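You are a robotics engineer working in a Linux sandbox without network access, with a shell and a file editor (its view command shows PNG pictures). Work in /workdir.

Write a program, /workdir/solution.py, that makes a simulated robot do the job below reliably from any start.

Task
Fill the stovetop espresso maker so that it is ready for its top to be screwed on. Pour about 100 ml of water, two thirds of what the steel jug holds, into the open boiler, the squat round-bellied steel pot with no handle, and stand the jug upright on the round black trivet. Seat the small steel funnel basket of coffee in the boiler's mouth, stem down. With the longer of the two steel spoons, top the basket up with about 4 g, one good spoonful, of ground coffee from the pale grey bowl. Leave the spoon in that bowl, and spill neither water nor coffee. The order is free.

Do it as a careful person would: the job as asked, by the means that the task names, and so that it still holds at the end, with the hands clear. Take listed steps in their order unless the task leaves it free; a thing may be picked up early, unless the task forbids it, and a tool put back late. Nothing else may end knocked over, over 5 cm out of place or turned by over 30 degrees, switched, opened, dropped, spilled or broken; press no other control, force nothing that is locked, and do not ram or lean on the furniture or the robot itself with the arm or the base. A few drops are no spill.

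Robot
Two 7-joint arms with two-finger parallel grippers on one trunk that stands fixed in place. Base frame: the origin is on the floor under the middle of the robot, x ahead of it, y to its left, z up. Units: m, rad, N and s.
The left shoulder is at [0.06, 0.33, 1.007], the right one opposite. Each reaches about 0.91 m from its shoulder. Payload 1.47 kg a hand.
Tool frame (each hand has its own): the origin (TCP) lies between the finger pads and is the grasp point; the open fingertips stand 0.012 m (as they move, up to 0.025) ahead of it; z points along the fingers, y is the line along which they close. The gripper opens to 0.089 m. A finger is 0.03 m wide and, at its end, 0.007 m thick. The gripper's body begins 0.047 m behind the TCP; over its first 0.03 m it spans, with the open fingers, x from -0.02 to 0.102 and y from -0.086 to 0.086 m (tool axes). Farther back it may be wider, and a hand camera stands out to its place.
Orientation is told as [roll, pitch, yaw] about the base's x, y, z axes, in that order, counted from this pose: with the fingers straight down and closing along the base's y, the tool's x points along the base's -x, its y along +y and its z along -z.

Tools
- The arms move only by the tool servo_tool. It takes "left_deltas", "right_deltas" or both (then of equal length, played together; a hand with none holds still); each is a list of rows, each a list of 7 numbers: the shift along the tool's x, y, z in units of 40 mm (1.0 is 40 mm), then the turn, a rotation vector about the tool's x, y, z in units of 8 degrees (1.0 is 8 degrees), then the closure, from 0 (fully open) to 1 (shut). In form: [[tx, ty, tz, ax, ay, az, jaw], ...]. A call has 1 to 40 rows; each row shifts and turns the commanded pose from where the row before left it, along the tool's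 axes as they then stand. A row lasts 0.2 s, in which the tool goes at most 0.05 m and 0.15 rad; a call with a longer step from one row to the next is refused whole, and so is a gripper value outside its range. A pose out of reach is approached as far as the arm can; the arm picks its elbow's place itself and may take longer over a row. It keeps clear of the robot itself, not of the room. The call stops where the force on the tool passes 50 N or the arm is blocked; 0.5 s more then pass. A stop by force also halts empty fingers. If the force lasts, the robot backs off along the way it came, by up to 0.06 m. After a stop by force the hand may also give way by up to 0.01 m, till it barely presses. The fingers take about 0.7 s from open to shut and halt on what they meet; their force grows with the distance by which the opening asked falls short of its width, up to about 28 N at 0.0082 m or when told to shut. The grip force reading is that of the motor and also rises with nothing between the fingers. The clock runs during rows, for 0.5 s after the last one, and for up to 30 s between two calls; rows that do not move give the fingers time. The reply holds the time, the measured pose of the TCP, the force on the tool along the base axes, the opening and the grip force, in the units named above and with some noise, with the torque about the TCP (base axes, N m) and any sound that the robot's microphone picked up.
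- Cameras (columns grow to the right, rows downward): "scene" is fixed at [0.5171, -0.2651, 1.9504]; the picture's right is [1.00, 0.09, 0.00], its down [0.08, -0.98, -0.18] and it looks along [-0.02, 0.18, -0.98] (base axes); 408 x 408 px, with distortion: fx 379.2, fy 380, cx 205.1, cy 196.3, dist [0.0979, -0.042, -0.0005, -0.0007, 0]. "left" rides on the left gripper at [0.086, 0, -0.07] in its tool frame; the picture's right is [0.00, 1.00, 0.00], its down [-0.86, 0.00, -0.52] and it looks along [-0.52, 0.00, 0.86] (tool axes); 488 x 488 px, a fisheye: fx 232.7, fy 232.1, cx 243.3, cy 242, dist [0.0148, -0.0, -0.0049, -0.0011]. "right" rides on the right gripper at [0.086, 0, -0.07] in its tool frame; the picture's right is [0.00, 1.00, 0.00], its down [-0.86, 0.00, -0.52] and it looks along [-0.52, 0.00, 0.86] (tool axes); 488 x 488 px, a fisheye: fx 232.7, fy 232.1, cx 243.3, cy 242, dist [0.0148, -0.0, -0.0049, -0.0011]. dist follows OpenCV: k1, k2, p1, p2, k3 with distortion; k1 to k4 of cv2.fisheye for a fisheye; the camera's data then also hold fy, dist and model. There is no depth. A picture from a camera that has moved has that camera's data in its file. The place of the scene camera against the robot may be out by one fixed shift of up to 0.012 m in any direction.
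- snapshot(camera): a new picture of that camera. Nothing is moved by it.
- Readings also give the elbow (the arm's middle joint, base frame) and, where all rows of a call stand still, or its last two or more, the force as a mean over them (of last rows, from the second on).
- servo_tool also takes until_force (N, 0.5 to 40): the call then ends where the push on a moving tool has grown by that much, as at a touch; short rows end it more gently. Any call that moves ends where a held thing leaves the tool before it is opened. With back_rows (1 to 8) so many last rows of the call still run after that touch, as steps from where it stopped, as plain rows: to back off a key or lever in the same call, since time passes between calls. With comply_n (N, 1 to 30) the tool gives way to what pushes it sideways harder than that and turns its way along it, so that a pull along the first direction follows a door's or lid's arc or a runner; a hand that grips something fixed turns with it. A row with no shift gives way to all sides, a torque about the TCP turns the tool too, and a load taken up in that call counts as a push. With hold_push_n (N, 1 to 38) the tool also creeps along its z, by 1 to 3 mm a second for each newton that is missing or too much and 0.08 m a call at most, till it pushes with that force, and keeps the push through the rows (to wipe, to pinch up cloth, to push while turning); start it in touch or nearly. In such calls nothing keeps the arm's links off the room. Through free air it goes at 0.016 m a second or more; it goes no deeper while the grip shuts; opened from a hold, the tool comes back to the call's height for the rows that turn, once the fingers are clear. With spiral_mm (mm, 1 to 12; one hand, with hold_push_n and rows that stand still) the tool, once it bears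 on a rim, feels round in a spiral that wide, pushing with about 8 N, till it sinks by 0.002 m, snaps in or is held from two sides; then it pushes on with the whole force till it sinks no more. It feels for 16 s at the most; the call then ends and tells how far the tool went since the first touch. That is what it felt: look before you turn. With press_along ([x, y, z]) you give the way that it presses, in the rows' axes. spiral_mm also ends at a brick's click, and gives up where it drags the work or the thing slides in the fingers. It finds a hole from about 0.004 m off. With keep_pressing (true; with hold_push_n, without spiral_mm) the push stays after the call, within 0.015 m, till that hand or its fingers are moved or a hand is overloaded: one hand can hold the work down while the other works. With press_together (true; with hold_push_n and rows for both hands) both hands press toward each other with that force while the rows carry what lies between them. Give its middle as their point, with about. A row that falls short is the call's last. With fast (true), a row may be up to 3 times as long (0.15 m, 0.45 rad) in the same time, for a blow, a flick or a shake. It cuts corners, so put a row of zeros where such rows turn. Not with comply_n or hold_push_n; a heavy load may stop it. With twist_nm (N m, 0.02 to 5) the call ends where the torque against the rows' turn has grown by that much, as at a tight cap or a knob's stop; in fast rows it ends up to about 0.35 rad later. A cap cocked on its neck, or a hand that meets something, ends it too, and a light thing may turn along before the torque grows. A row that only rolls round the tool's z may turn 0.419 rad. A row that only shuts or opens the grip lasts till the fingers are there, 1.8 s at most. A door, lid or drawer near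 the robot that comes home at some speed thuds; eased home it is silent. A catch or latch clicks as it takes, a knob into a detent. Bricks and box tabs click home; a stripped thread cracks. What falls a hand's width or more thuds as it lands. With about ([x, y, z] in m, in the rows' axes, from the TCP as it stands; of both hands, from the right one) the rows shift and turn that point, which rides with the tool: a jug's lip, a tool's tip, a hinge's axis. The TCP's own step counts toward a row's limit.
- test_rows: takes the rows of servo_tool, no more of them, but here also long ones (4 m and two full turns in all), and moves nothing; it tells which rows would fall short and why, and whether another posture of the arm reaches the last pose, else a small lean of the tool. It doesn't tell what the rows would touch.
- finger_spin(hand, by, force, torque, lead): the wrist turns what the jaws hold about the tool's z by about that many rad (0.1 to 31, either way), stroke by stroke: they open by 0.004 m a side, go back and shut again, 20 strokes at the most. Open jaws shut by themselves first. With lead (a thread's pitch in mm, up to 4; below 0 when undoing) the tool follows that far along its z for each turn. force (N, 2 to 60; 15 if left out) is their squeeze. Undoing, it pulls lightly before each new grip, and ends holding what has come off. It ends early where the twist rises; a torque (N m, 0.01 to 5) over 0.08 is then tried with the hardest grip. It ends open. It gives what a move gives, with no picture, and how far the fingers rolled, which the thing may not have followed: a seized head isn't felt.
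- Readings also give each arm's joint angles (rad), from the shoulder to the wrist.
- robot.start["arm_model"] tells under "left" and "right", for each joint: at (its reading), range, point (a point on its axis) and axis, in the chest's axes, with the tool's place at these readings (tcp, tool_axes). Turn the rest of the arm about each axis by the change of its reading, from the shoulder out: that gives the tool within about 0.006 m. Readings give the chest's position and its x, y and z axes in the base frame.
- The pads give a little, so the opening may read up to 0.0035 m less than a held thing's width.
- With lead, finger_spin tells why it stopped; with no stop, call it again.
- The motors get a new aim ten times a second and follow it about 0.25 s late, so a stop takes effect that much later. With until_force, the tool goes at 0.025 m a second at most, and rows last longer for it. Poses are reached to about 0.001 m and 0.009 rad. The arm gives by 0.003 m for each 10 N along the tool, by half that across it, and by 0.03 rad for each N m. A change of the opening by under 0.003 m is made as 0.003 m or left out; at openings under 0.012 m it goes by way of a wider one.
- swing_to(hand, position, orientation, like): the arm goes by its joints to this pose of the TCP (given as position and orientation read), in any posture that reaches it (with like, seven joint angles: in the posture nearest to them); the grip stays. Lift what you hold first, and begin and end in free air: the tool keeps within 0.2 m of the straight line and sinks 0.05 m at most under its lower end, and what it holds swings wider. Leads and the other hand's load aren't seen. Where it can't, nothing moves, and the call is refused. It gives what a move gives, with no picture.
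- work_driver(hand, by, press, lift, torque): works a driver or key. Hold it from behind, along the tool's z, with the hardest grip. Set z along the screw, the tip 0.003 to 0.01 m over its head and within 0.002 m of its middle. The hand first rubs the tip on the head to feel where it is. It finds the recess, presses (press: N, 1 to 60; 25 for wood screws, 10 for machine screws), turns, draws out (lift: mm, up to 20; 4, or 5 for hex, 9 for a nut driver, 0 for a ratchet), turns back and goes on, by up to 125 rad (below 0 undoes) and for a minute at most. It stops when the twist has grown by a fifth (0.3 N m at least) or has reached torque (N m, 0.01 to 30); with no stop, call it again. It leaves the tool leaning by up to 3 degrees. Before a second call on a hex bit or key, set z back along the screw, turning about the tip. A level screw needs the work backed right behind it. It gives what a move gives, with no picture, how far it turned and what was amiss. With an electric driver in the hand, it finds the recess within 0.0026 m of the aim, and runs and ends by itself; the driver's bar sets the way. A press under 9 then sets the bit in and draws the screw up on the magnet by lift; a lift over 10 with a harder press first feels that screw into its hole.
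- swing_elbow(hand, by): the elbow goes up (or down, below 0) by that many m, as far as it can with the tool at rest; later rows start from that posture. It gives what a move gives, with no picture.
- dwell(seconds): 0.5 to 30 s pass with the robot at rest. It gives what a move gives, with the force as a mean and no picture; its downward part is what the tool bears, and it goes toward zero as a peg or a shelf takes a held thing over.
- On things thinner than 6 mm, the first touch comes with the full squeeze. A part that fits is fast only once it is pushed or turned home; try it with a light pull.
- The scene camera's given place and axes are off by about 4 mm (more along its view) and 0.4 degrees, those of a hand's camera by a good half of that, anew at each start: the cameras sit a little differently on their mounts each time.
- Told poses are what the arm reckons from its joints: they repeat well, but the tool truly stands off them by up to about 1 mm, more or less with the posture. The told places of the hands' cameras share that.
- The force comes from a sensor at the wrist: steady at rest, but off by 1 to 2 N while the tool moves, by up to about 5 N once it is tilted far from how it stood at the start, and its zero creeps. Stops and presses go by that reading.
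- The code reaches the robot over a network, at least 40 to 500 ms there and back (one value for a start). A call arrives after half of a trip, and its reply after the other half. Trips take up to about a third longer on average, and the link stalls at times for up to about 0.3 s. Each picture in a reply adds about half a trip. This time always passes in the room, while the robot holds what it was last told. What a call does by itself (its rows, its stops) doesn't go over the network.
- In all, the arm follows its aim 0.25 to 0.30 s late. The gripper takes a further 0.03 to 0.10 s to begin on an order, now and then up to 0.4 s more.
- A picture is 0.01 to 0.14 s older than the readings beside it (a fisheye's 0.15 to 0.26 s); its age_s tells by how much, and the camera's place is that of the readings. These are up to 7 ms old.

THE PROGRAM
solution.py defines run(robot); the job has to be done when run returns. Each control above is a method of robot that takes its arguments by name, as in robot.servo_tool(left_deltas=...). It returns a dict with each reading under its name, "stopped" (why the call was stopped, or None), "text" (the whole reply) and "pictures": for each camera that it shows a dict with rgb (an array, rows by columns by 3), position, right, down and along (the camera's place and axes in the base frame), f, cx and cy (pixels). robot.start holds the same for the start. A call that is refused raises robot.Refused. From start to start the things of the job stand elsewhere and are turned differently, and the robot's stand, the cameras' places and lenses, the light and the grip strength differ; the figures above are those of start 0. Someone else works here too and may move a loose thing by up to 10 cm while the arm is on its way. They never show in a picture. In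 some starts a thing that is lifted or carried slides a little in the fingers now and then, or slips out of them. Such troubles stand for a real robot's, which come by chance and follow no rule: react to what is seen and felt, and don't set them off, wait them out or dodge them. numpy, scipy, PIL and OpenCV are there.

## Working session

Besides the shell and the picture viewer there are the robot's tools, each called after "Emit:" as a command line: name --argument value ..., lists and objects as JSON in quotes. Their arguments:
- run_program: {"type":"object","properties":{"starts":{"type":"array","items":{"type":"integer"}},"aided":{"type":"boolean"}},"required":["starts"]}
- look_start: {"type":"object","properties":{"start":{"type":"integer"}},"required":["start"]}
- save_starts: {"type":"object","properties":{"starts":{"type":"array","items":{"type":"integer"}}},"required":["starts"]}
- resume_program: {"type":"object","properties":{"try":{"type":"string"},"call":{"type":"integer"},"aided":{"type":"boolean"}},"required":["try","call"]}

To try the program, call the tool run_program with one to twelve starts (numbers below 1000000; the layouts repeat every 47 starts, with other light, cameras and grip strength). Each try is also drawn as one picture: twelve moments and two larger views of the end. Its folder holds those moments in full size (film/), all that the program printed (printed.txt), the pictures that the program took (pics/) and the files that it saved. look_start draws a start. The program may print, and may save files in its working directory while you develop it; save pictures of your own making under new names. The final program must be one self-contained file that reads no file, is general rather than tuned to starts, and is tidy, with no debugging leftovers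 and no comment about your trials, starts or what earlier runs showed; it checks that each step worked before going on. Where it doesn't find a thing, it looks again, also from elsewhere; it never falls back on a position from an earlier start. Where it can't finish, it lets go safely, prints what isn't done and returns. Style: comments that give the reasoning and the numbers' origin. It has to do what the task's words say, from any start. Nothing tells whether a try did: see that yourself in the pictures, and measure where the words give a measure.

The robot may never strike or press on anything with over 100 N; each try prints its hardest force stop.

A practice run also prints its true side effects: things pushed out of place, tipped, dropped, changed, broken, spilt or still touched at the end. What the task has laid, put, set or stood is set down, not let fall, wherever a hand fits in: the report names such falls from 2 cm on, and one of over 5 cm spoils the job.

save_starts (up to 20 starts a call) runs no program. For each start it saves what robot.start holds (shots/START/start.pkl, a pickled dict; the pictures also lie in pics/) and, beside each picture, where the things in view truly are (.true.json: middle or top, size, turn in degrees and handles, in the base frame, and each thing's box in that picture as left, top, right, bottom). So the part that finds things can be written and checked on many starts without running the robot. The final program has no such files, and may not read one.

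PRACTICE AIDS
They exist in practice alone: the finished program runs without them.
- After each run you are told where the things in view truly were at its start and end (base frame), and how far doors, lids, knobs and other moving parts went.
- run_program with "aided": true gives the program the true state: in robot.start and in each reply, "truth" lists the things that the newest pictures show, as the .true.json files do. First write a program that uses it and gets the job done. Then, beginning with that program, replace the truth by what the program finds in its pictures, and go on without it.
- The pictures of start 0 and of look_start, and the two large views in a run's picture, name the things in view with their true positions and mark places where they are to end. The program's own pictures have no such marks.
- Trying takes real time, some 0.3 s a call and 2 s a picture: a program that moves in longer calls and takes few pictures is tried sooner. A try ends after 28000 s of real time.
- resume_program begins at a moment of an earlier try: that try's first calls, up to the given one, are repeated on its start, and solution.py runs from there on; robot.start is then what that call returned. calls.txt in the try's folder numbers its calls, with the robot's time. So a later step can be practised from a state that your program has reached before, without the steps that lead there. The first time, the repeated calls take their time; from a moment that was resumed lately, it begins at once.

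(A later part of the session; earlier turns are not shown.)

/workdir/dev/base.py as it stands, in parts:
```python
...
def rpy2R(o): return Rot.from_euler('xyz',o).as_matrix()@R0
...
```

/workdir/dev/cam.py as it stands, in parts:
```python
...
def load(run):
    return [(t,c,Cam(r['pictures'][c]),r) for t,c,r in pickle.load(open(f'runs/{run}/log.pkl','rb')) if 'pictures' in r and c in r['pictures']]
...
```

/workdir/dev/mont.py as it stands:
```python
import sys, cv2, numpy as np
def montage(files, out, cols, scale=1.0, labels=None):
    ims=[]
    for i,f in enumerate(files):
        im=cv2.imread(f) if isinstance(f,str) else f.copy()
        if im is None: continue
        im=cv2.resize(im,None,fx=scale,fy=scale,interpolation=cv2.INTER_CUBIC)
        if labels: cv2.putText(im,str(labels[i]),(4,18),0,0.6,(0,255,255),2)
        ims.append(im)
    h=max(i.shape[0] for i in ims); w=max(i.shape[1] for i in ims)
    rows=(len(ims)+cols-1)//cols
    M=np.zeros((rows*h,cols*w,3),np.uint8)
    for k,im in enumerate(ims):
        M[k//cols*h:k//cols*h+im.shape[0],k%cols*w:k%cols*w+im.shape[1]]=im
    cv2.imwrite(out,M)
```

```bash
cd /workdir; cat > dev/f1.py <<'E'
import sys; sys.path.insert(0,'dev')
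from base import *
np.set_printoptions(precision=3,suppress=True,linewidth=150)
D=pickle.load(open(f'runs/{sys.argv[1]}/D.pkl','rb'))
tags=[t for t,r in D]; F=np.array([r['right_mean force'] for t,r in D]); Rs=np.array([rpy2R(r['right_orientation']) for t,r in D]); T=np.array([r['time'] for t,r in D])
Q=np.array([r['right_joint angles'] for t,r in D])
use=np.array([t in('free','empty') for t in tags])
for name,g in (('gtool',Rs[:,2,:]),('ztool',Rs[:,:,2]),('R',Rs.reshape(-1,9))):
    X=np.c_[g,np.ones(len(g)),T/100]
    M=np.linalg.lstsq(X[use],F[use],rcond=None)[0]; res=F-X@M; print(name,res[use].std(0)); 
    if name!='R': print(M)
X=np.c_[Rs[:,2,:],np.ones(len(g)),T/100]
M=np.linalg.lstsq(X[use],F[use],rcond=None)[0]; res=F-X@M
for t,tt,r,f,R,q in zip(tags,T,res,F,Rs,Q): print(t,tt,r,f,round(np.degrees(np.arccos(-R[2,2])),1),q)
E
python dev/f1.py 012_start16
```

```text
gtool [0.203 0.085 0.149]
[[-3.015  0.657  2.231]
 [-0.345  0.316 -0.302]
 [-1.669  0.443  0.3  ]
 [-1.834  0.301  0.141]
 [-0.071  0.053  0.078]]
ztool [0.055 0.037 0.066]
[[-2.443  0.767  1.263]
 [-1.99   0.264  1.877]
 [-1.077  0.143  0.243]
 [-1.377  0.036  0.171]
 [-0.019  0.042  0.036]]
R [0.032 0.021 0.045]
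free 11.5 [-0.198  0.045  0.129] [-0.95  0.15  0.06] 26.7 [ 0.293 -0.325  0.29   1.857 -0.326  1.386 -0.258]
free 15.7 [-0.23   0.108  0.152] [-3.2   0.55  1.86] 52.2 [ 0.492 -0.719 -0.14   2.44   0.452  0.618 -0.361]
free 18.9 [ 0.012 -0.087 -0.021] [-2.58  0.32  1.4 ] 41.6 [ 0.571 -0.613 -0.23   2.25   0.307  0.887 -0.649]
free 22.0 [ 0.072 -0.071  0.143] [-3.15  0.57  1.69] 54.0 [ 0.471 -0.766 -0.052  2.527  0.168  0.449 -0.649]
free 26.5 [ 0.089 -0.003 -0.067] [ 0.64 -0.34 -0.68] 19.5 [ 0.454  0.269 -0.054  1.042  0.04   2.169 -0.646]
free 32.0 [-0.095  0.058 -0.242] [-3.28  0.61  1.5 ] 51.8 [ 0.354 -0.752  0.059  2.499  0.176  0.494 -0.134]
free 36.6 [ 0.411 -0.069 -0.359] [-1.04  0.2   0.06] 31.6 [ 0.051 -0.403  0.49   1.927 -0.295  1.299  0.098]
free 40.1 [-0.152  0.176  0.034] [-2.44  0.5   1.33] 37.3 [ 0.26  -0.614  0.079  2.243  0.265  0.892 -0.175]
free 43.8 [ 0.081 -0.106  0.019] [-0.92 -0.15  0.61] 31.4 [ 0.407 -0.052 -0.271  1.562  0.518  1.778 -0.709]
free 47.1 [ 0.455 -0.143 -0.043] [-1.91  0.2   1.3 ] 38.5 [ 0.424 -0.349 -0.258  1.95   0.569  1.36  -1.173]
free 50.9 [-0.175  0.046  0.227] [-1.38  0.24  0.57] 25.0 [ 0.222 -0.435  0.25   1.976 -0.122  1.213 -0.4  ]
free 53.8 [-0.142 -0.007  0.017] [-1.86  0.26  0.82] 27.1 [ 0.295 -0.496  0.08   2.072  0.122  1.1   -0.574]
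empty 63.6 [-0.083  0.047 -0.015] [-0.3  -0.06 -0.12] 0.1 [ 0.101 -0.574  0.422  2.498  0.243  1.187  0.583]
full 68.0 [-0.084  0.097 -3.676] [-0.29 -0.01 -3.79] 0.2 [ 0.101 -0.585  0.408  2.459  0.234  1.241  0.578]
full 75.3 [-0.136 -0.088 -3.484] [-0.35 -0.19 -3.59] 0.3 [ 0.466  0.497  0.682  1.271 -0.309  1.478  0.51 ]
full 79.0 [-0.    -0.116 -3.359] [-1.34  0.03 -2.68] 19.8 [ 0.319  0.166  0.705  1.819 -0.295  0.89   0.539]
full 82.9 [ 0.034 -0.007 -3.509] [-2.81  0.49 -1.94] 45.0 [ 0.255 -0.061  0.691  2.234 -0.805  0.288  1.049]
p55 86.3 [-0.068  0.035 -3.478] [-3.49  0.67 -1.61] 55.2 [ 0.166 -0.068  0.752  2.236 -1.461  0.223  1.672]
p55 87.5 [-0.077  0.054 -3.459] [-3.5   0.69 -1.59] 55.2 [ 0.166 -0.068  0.752  2.236 -1.461  0.223  1.672]
p55 88.6 [-0.097  0.053 -3.46 ] [-3.52  0.69 -1.59] 55.2 [ 0.166 -0.068  0.752  2.236 -1.461  0.223  1.672]
p62 91.8 [-0.026  0.116 -3.643] [-3.81  0.84 -1.6 ] 62.1 [ 0.171 -0.077  0.771  2.232 -1.859  0.279  2.077]
p62 92.9 [-0.025  0.115 -3.663] [-3.81  0.84 -1.62] 62.1 [ 0.171 -0.077  0.771  2.232 -1.859  0.279  2.077]
p62 94.1 [-0.054  0.115 -3.664] [-3.84  0.84 -1.62] 62.1 [ 0.171 -0.077  0.771  2.232 -1.859  0.279  2.077]
p66 96.9 [ 0.048  0.186 -3.678] [-3.94  0.96 -1.54] 66.2 [ 0.19  -0.091  0.775  2.248 -2.046  0.328  2.279]
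p66 98.0 [ 0.059  0.185 -3.689] [-3.93  0.96 -1.55] 66.2 [ 0.19  -0.091  0.775  2.248 -2.046  0.328  2.279]
p66 99.2 [ 0.06   0.185 -3.67 ] [-3.93  0.96 -1.53] 66.2 [ 0.19  -0.091  0.775  2.248 -2.046  0.328  2.279]
p70 102.8 [ 0.075  0.029 -3.592] [-4.09  0.85 -1.38] 69.9 [ 0.209 -0.098  0.782  2.272 -2.169  0.401  2.41 ]
p70 103.9 [ 0.086  0.058 -3.613] [-4.08  0.88 -1.4 ] 69.9 [ 0.209 -0.098  0.782  2.272 -2.169  0.401  2.41 ]
p70 105.1 [ 0.067  0.078 -3.594] [-4.1   0.9  -1.38] 69.9 [ 0.209 -0.098  0.782  2.272 -2.169  0.401  2.41 ]
p73 107.7 [ 0.094  0.114 -3.701] [-4.21  0.97 -1.43] 73.0 [ 0.225 -0.113  0.785  2.299 -2.244  0.456  2.505]
p73 108.8 [ 0.115  0.094 -3.722] [-4.19  0.95 -1.45] 73.0 [ 0.225 -0.113  0.785  2.299 -2.244  0.456  2.505]
p73 110.0 [ 0.106  0.103 -3.713] [-4.2   0.96 -1.44] 73.0 [ 0.225 -0.113  0.785  2.299 -2.244  0.456  2.505]
p76 112.6 [ 0.194 -0.043 -3.883] [-4.25  0.85 -1.56] 76.2 [ 0.239 -0.119  0.791  2.325 -2.314  0.525  2.58 ]
p76 113.7 [ 0.224 -0.034 -3.874] [-4.22  0.86 -1.55] 76.2 [ 0.239 -0.119  0.791  2.325 -2.314  0.525  2.58 ]
p76 114.9 [ 0.195 -0.035 -3.865] [-4.25  0.86 -1.54] 76.2 [ 0.239 -0.119  0.791  2.325 -2.314  0.525  2.58 ]
p79 117.5 [ 0.078  0.109 -3.761] [-4.47  1.03 -1.4 ] 78.7 [ 0.25  -0.122  0.799  2.351 -2.354  0.59   2.63 ]
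p79 118.6 [ 0.058  0.118 -3.742] [-4.49  1.04 -1.38] 78.7 [ 0.25  -0.122  0.799  2.351 -2.354  0.59   2.63 ]
p79 119.8 [ 0.059  0.087 -3.713] [-4.49  1.01 -1.35] 78.7 [ 0.25  -0.122  0.799  2.351 -2.354  0.59   2.63 ]
p82 122.4 [-0.011  0.163 -3.593] [-4.69  1.12 -1.19] 82.1 [ 0.262 -0.126  0.81   2.388 -2.4    0.675  2.684]
p82 123.5 [-0.     0.142 -3.534] [-4.68  1.1  -1.13] 82.1 [ 0.262 -0.126  0.81   2.388 -2.4    0.675  2.684]
p82 124.7 [ 0.011  0.132 -3.505] [-4.67  1.09 -1.1 ] 82.1 [ 0.262 -0.126  0.81   2.388 -2.4    0.675  2.684]
p85 127.3 [ 0.069  0.066 -3.275] [-4.71  1.05 -0.84] 84.9 [ 0.269 -0.12   0.82   2.41  -2.429  0.75   2.721]
p85 128.4 [ 0.09   0.076 -3.216] [-4.69  1.06 -0.78] 84.9 [ 0.269 -0.12   0.82   2.41  -2.429  0.75   2.721]
p85 129.6 [ 0.091  0.065 -3.207] [-4.69  1.05 -0.77] 84.9 [ 0.269 -0.12   0.82   2.41  -2.429  0.75   2.721]
p88 132.2 [ 0.145  0.158 -2.955] [-4.74  1.17 -0.49] 88.1 [ 0.278 -0.112  0.833  2.438 -2.456  0.838  2.756]
p88 133.3 [ 0.166  0.147 -2.925] [-4.72  1.16 -0.46] 88.1 [ 0.278 -0.112  0.833  2.438 -2.456  0.838  2.756]
p88 134.4 [ 0.177  0.147 -2.906] [-4.71  1.16 -0.44] 88.1 [ 0.278 -0.112  0.833  2.438 -2.454  0.838  2.756]
p92 137.3 [ 1.329  0.204 -0.176] [-3.67  1.25  2.31] 91.9 [ 0.284 -0.098  0.846  2.477 -2.489  0.951  2.787]
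p92 138.4 [1.42  0.294 0.123] [-3.58  1.34  2.61] 91.9 [ 0.284 -0.098  0.846  2.477 -2.489  0.949  2.787]
p92 139.6 [1.209 0.214 0.242] [-3.79  1.26  2.73] 91.8 [ 0.284 -0.098  0.846  2.477 -2.489  0.948  2.787]
end 145.0 [-0.019  0.117 -2.505] [-2.92  0.65 -0.88] 45.2 [ 0.265 -0.059  0.684  2.234 -0.827  0.291  1.077]
end 150.1 [-0.183  0.023 -2.463] [-0.46 -0.04 -2.5 ] 0.3 [ 0.429  0.51   0.737  1.276 -0.333  1.477  0.52 ]
end 155.8 [ 0.04   0.201 -2.508] [-0.23  0.14 -2.55] 0.1 [-0.192  0.106  0.368  1.695 -0.038  1.349  0.391]
empty 162.9 [-0.045  0.007  0.027] [-0.32 -0.05 -0.01] 0.1 [-0.178  0.113  0.358  1.581 -0.038  1.457  0.393]
```

```bash
cd /workdir; grep -E "W p(85|88|92)" runs/012_start16/printed.txt | cut -c1-100; python -c "
import sys; sys.path.insert(0,'dev')
from mont import *
import glob
f=sorted(glob.glob('runs/012_start16/pics/*_*.png'))[3:]
r=[x for x in f if 'right' in x]; l=[x for x in f if 'left' in x]
ims=[cv2.imread(x)[20:270,150:450] for x in l[-5:-1]]
ims=[cv2.resize(i,None,fx=2,fy=2,interpolation=cv2.INTER_CUBIC) for i in ims]+[cv2.imread(r[-6]),cv2.imread(r[-1])]
montage(ims,'tmp/m1.png',2,1.0)"
```

```text
   W p85 127.3 [-4.71, 1.05, -0.84] [-0.23, 0.27, -0.55] [-0.004, 1.482, -2.534] chest axes: [[1.0, 
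   W p85 128.4 [-4.69, 1.06, -0.78] [-0.23, 0.27, -0.53] [-0.004, 1.482, -2.534] chest axes: [[1.0, 
   W p85 129.6 [-4.69, 1.05, -0.77] [-0.23, 0.27, -0.53] [-0.004, 1.482, -2.534] chest axes: [[1.0, 
   W p88 132.2 [-4.74, 1.17, -0.49] [-0.22, 0.32, -0.56] [-0.147, 1.538, -2.677] chest axes: [[1.0, 
   W p88 133.3 [-4.72, 1.16, -0.46] [-0.22, 0.32, -0.55] [-0.147, 1.538, -2.677] chest axes: [[1.0, 
   W p88 134.4 [-4.71, 1.16, -0.44] [-0.23, 0.32, -0.55] [-0.145, 1.538, -2.675] chest axes: [[1.0, 
   W p92 137.3 [-3.67, 1.25, 2.31] [-0.4, 0.5, -0.46] [3.126, 1.538, 0.597] chest axes: [[1.0, 0.0, 
   W p92 138.4 [-3.58, 1.34, 2.61] [-0.38, 0.56, -0.53] [3.128, 1.538, 0.599] chest axes: [[1.0, 0.0
   W p92 139.6 [-3.79, 1.26, 2.73] [-0.33, 0.5, -0.54] [3.126, 1.539, 0.597] chest axes: [[1.0, 0.0,
```

View /workdir/tmp/m1.png

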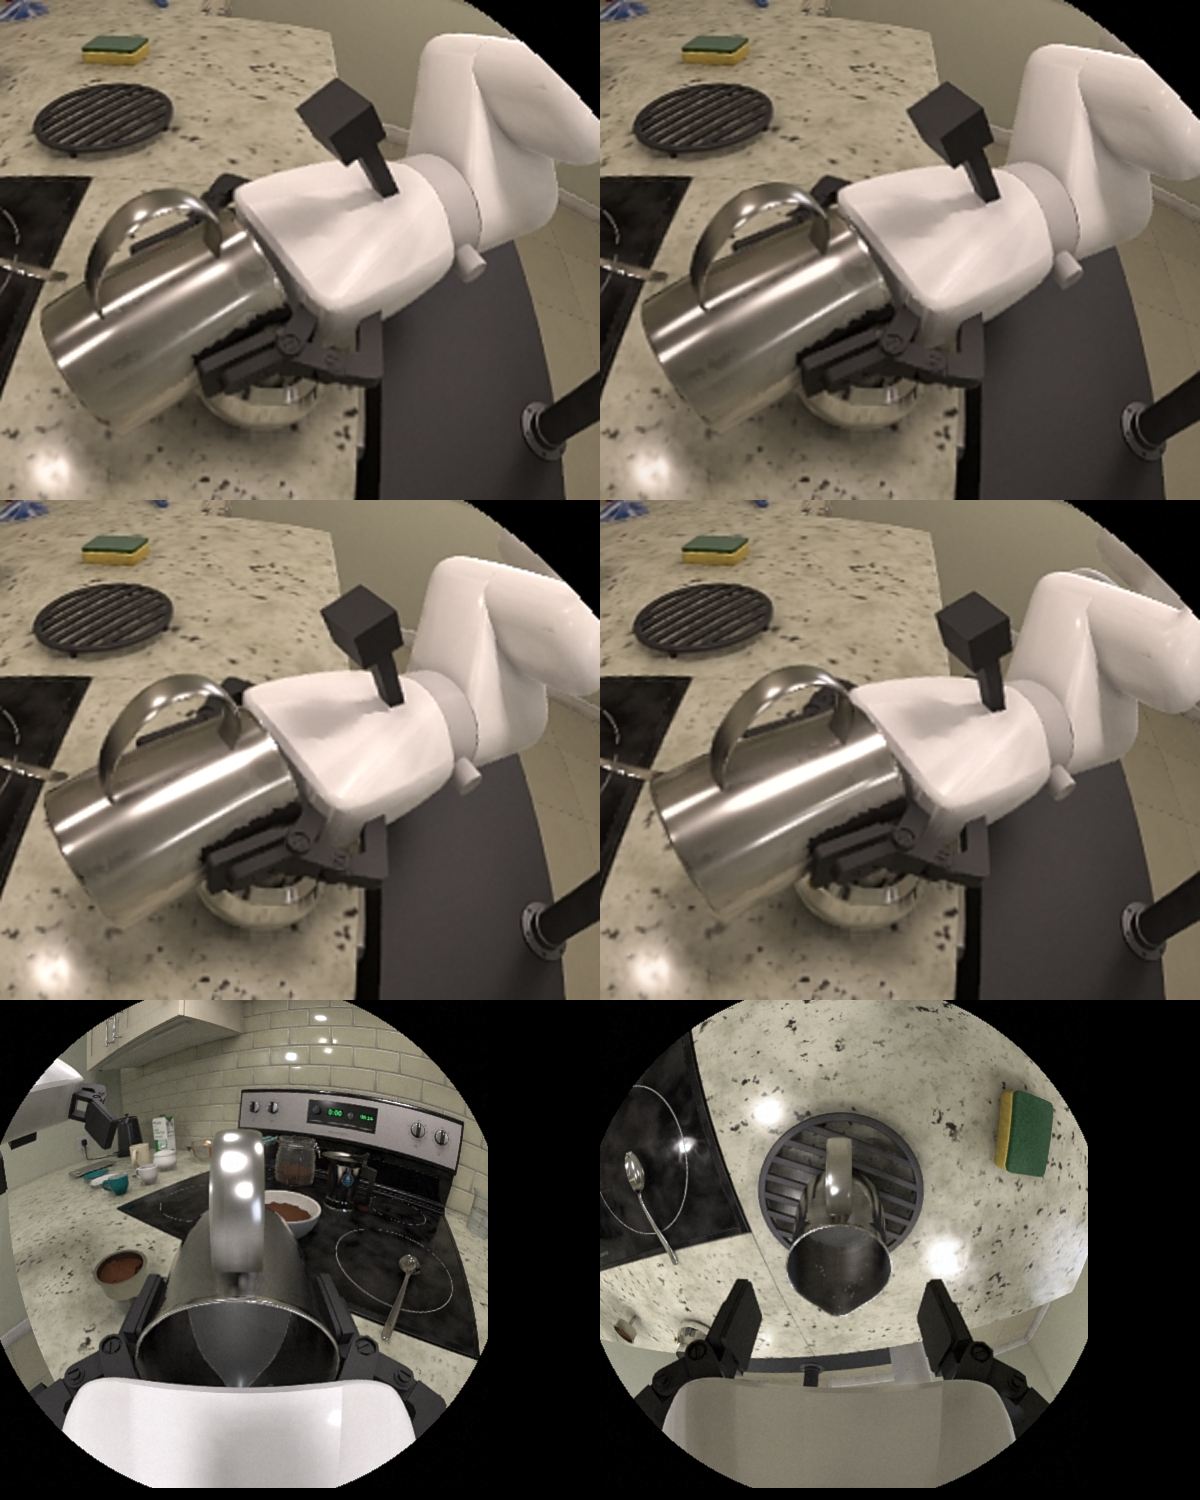

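```bash
cd /workdir; python -c "
import sys; sys.path.insert(0,'dev')
from mont import *
ids=[1,2,3,4,5,6,7,8,9,10,12,13,14,17,18,19]
montage([f'shots/{i}/pics/000_scene.png' for i in ids],'tmp/m1.png',4,0.85,ids)
ids=[1,2,3,4,5,6]
montage([f'shots/{i}/pics/000_{c}.png' for i in ids for c in ('left','right')],'tmp/m2.png',4,0.7,[i for i in ids for c in 'ab'])"
```

```text
(no output)
```

View /workdir/tmp/m1.png

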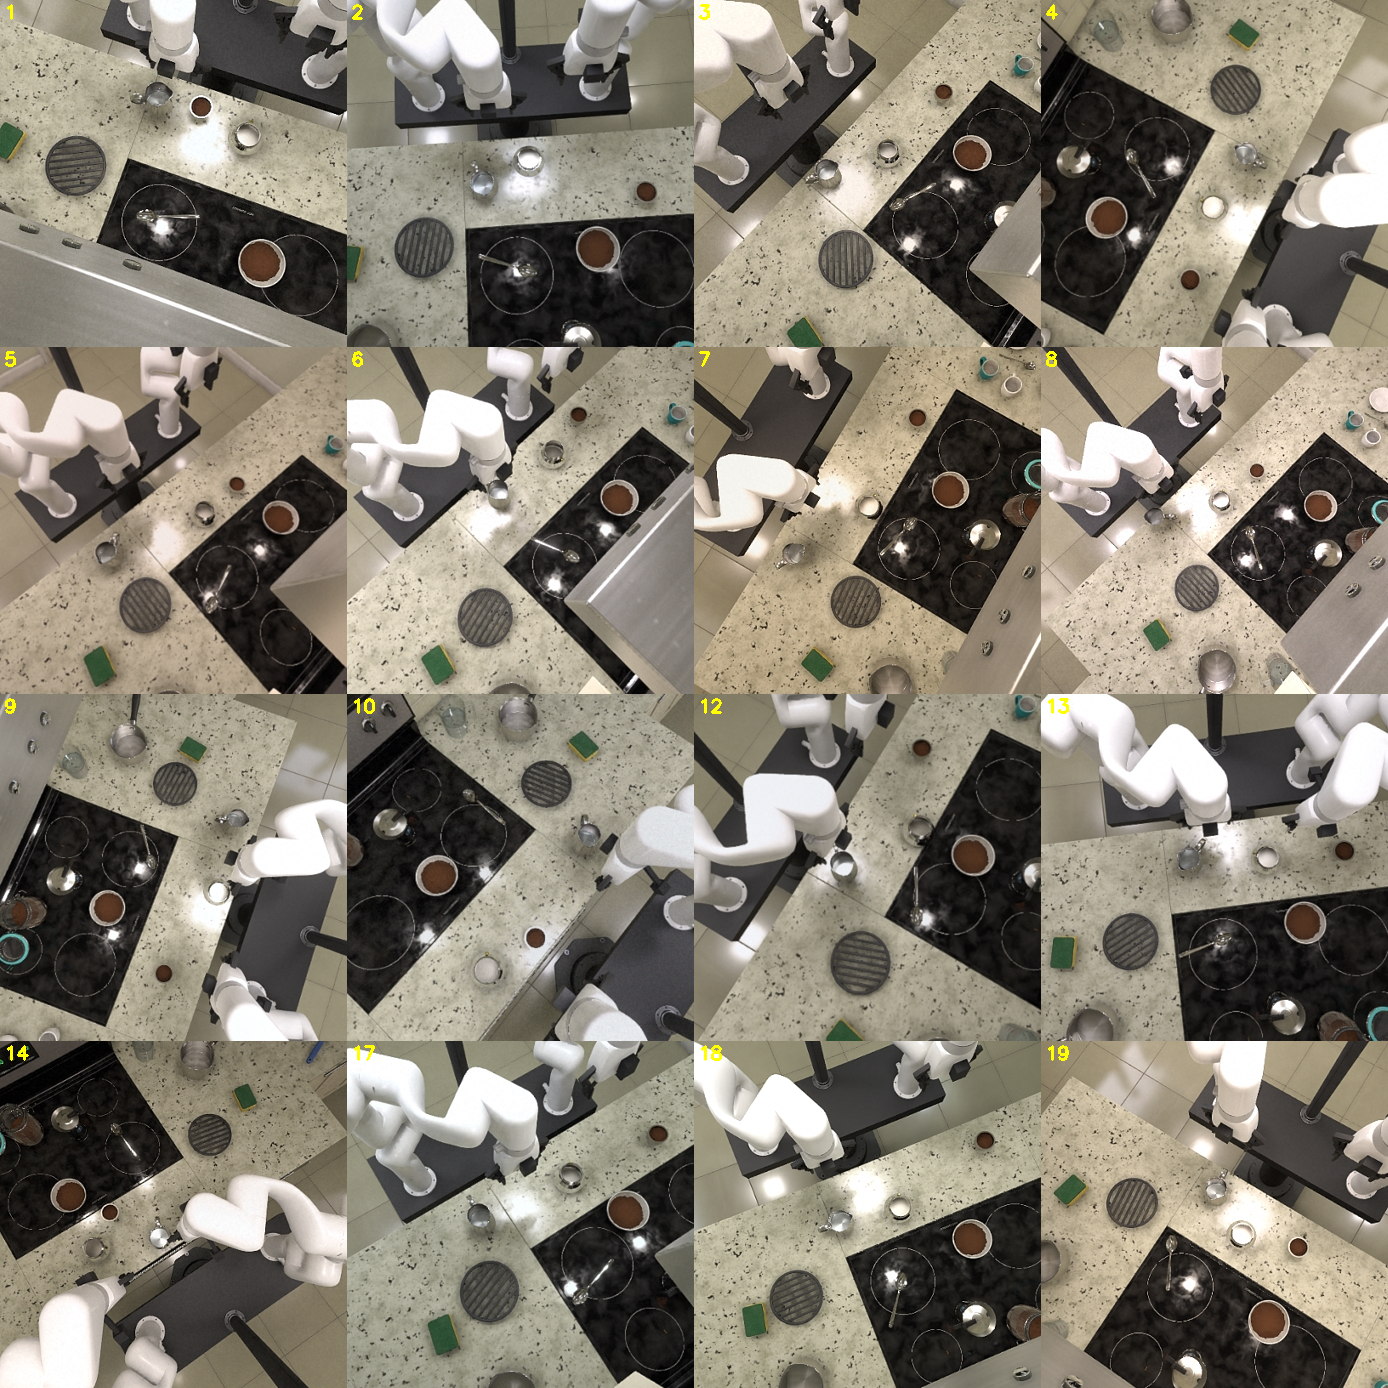

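View /workdir/tmp/m2.png

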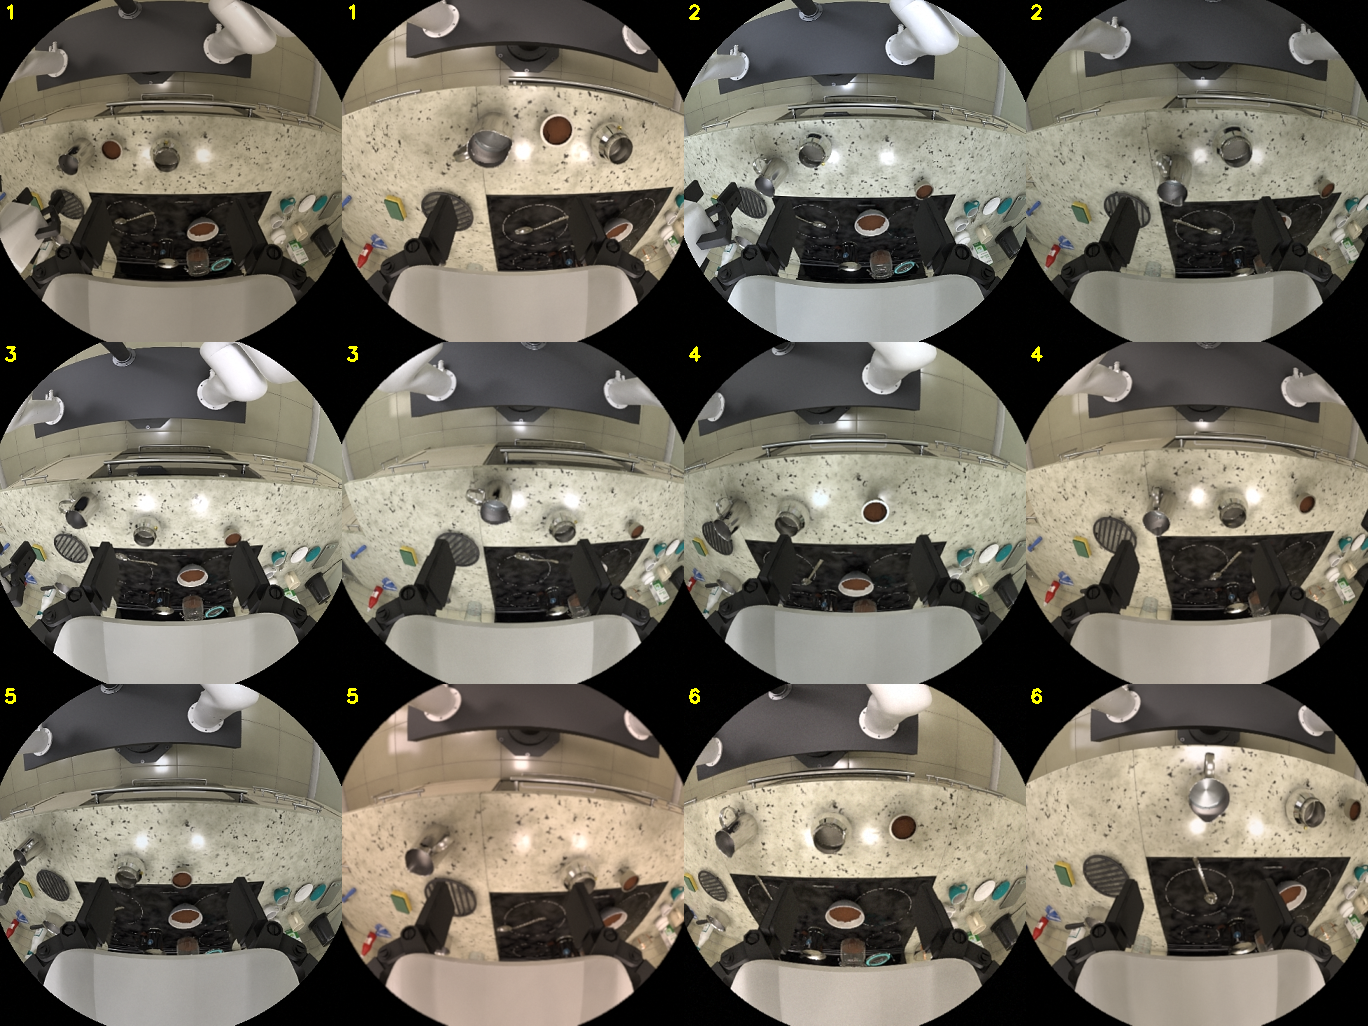

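```bash
cd /workdir; python -c "
import sys; sys.path.insert(0,'dev')
from mont import *
import glob
f=sorted(glob.glob('runs/009_start16/pics/*_left.png'))[1:]
print(len(f))
ims=[cv2.resize(cv2.imread(x)[0:300,94:394],None,fx=0.9,fy=0.9) for x in f]
montage(ims,'tmp/m1.png',5,1.0,[x[-12:-9] for x in f])"; cat dev/e6.py
```

```text
25
def run(robot):
    b=B(robot); st=robot.start; pi=np.pi; Z=np.array([0,0,1.]); rad=np.radians
    T={t['name']:t for t in st['truth']}
    sp=np.array(T['spoon']['centre']); bowl=np.array(T['cereal bowl']['centre']); bas=np.array(T['coffee funnel basket']['centre'])
    sy=rad(T['spoon']['yaw']); d=np.array([np.cos(sy),np.sin(sy),0])
    def sn(h,tag):
        r=b.snap(h,tag); r['pose']=b.pose('left'); 
        t=truth(r,'spoon'); print('   ',tag,t and (t['centre'],t['yaw'],t['tilt'],t['foot_top_z']))
    def W(): print('   W',robot.dwell(seconds=1.5)['left_mean force'])
    beta=rad(30)
    G=down(sy+pi,beta)
    corner=sp-0.035*d; corner[2]=0.9135
    tcp=corner-G@np.array([-0.015,0,0.025])
    b.go('left',[([0.4,0.2,1.2],down(1.5)),(tcp+Z*0.15,G),(tcp+Z*0.01,G)],jaw=0.7); sn('left','pre')
    r=b.go('left',[(tcp-Z*0.01,G)],step=0.002,until_force=3)
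    p,_=b.pose('left'); print('touch',p-tcp)
    b.go('left',[(p+Z*0.0007,G)],jaw=1.0); sn('left','grip')
    p,R=b.pose('left')
    b.go('left',[(p+Z*0.10,G)],step=0.02); sn('left','lift')
    head=sp+0.065*d; head[2]=0.926
    hl=R.T@(head-p); print('head in tool',hl)
    az=rad(-9); e=np.array([np.cos(az),np.sin(az),0])
    def at(x,z,pitch,roll=0,az=az):
        e=np.array([np.cos(az),np.sin(az),0])
        Q=rot(e,rad(roll))@down(az+pi,beta-rad(pitch)); c=np.array([bowl[0],bowl[1],z])+x*e
        return (c-Q@hl,Q)
    b.go('left',[at(0,1.03,0)]); sn('left','over'); W()
    b.go('right',[([0.45,-0.2,1.2],down(-0.8)),([0.6,-0.05,1.12],down(rad(-100),1.0)),([0.62,0.06,1.10],down(rad(-100),1.0))]); sn('right','over')
    def scoop():
        b.go('left',[at(-0.02,0.99,40)],step=0.02)
        b.go('left',[at(-0.012,0.955,40)],step=0.005); sn('left','b'); sn('right','b')
        b.go('left',[at(0.010,0.947,28)],step=0.005); sn('left','c'); sn('right','c')
        b.go('left',[at(0.018,0.96,14),at(0.016,0.985,0)],step=0.005,turn=0.05); sn('left','d')
        b.go('left',[at(0,1.03,0)],step=0.01); sn('left','e'); sn('right','e'); W()
    scoop()
    for pch in (15,25,33,41,49,57):
        b.go('left',[at(-0.02,1.00,pch)],step=0.01,turn=0.05); sn('left','p%d'%pch)
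    sn('right','end')
    scoop()
    for rl in (15,25,35,45,55,65):
        b.go('left',[at(0,1.01,0,rl)],step=0.01,turn=0.05); sn('left','r%d'%rl)
    b.go('left',[at(0,1.03,0)],step=0.01); sn('left','e'); sn('right','e'); W()
    b.save()
```

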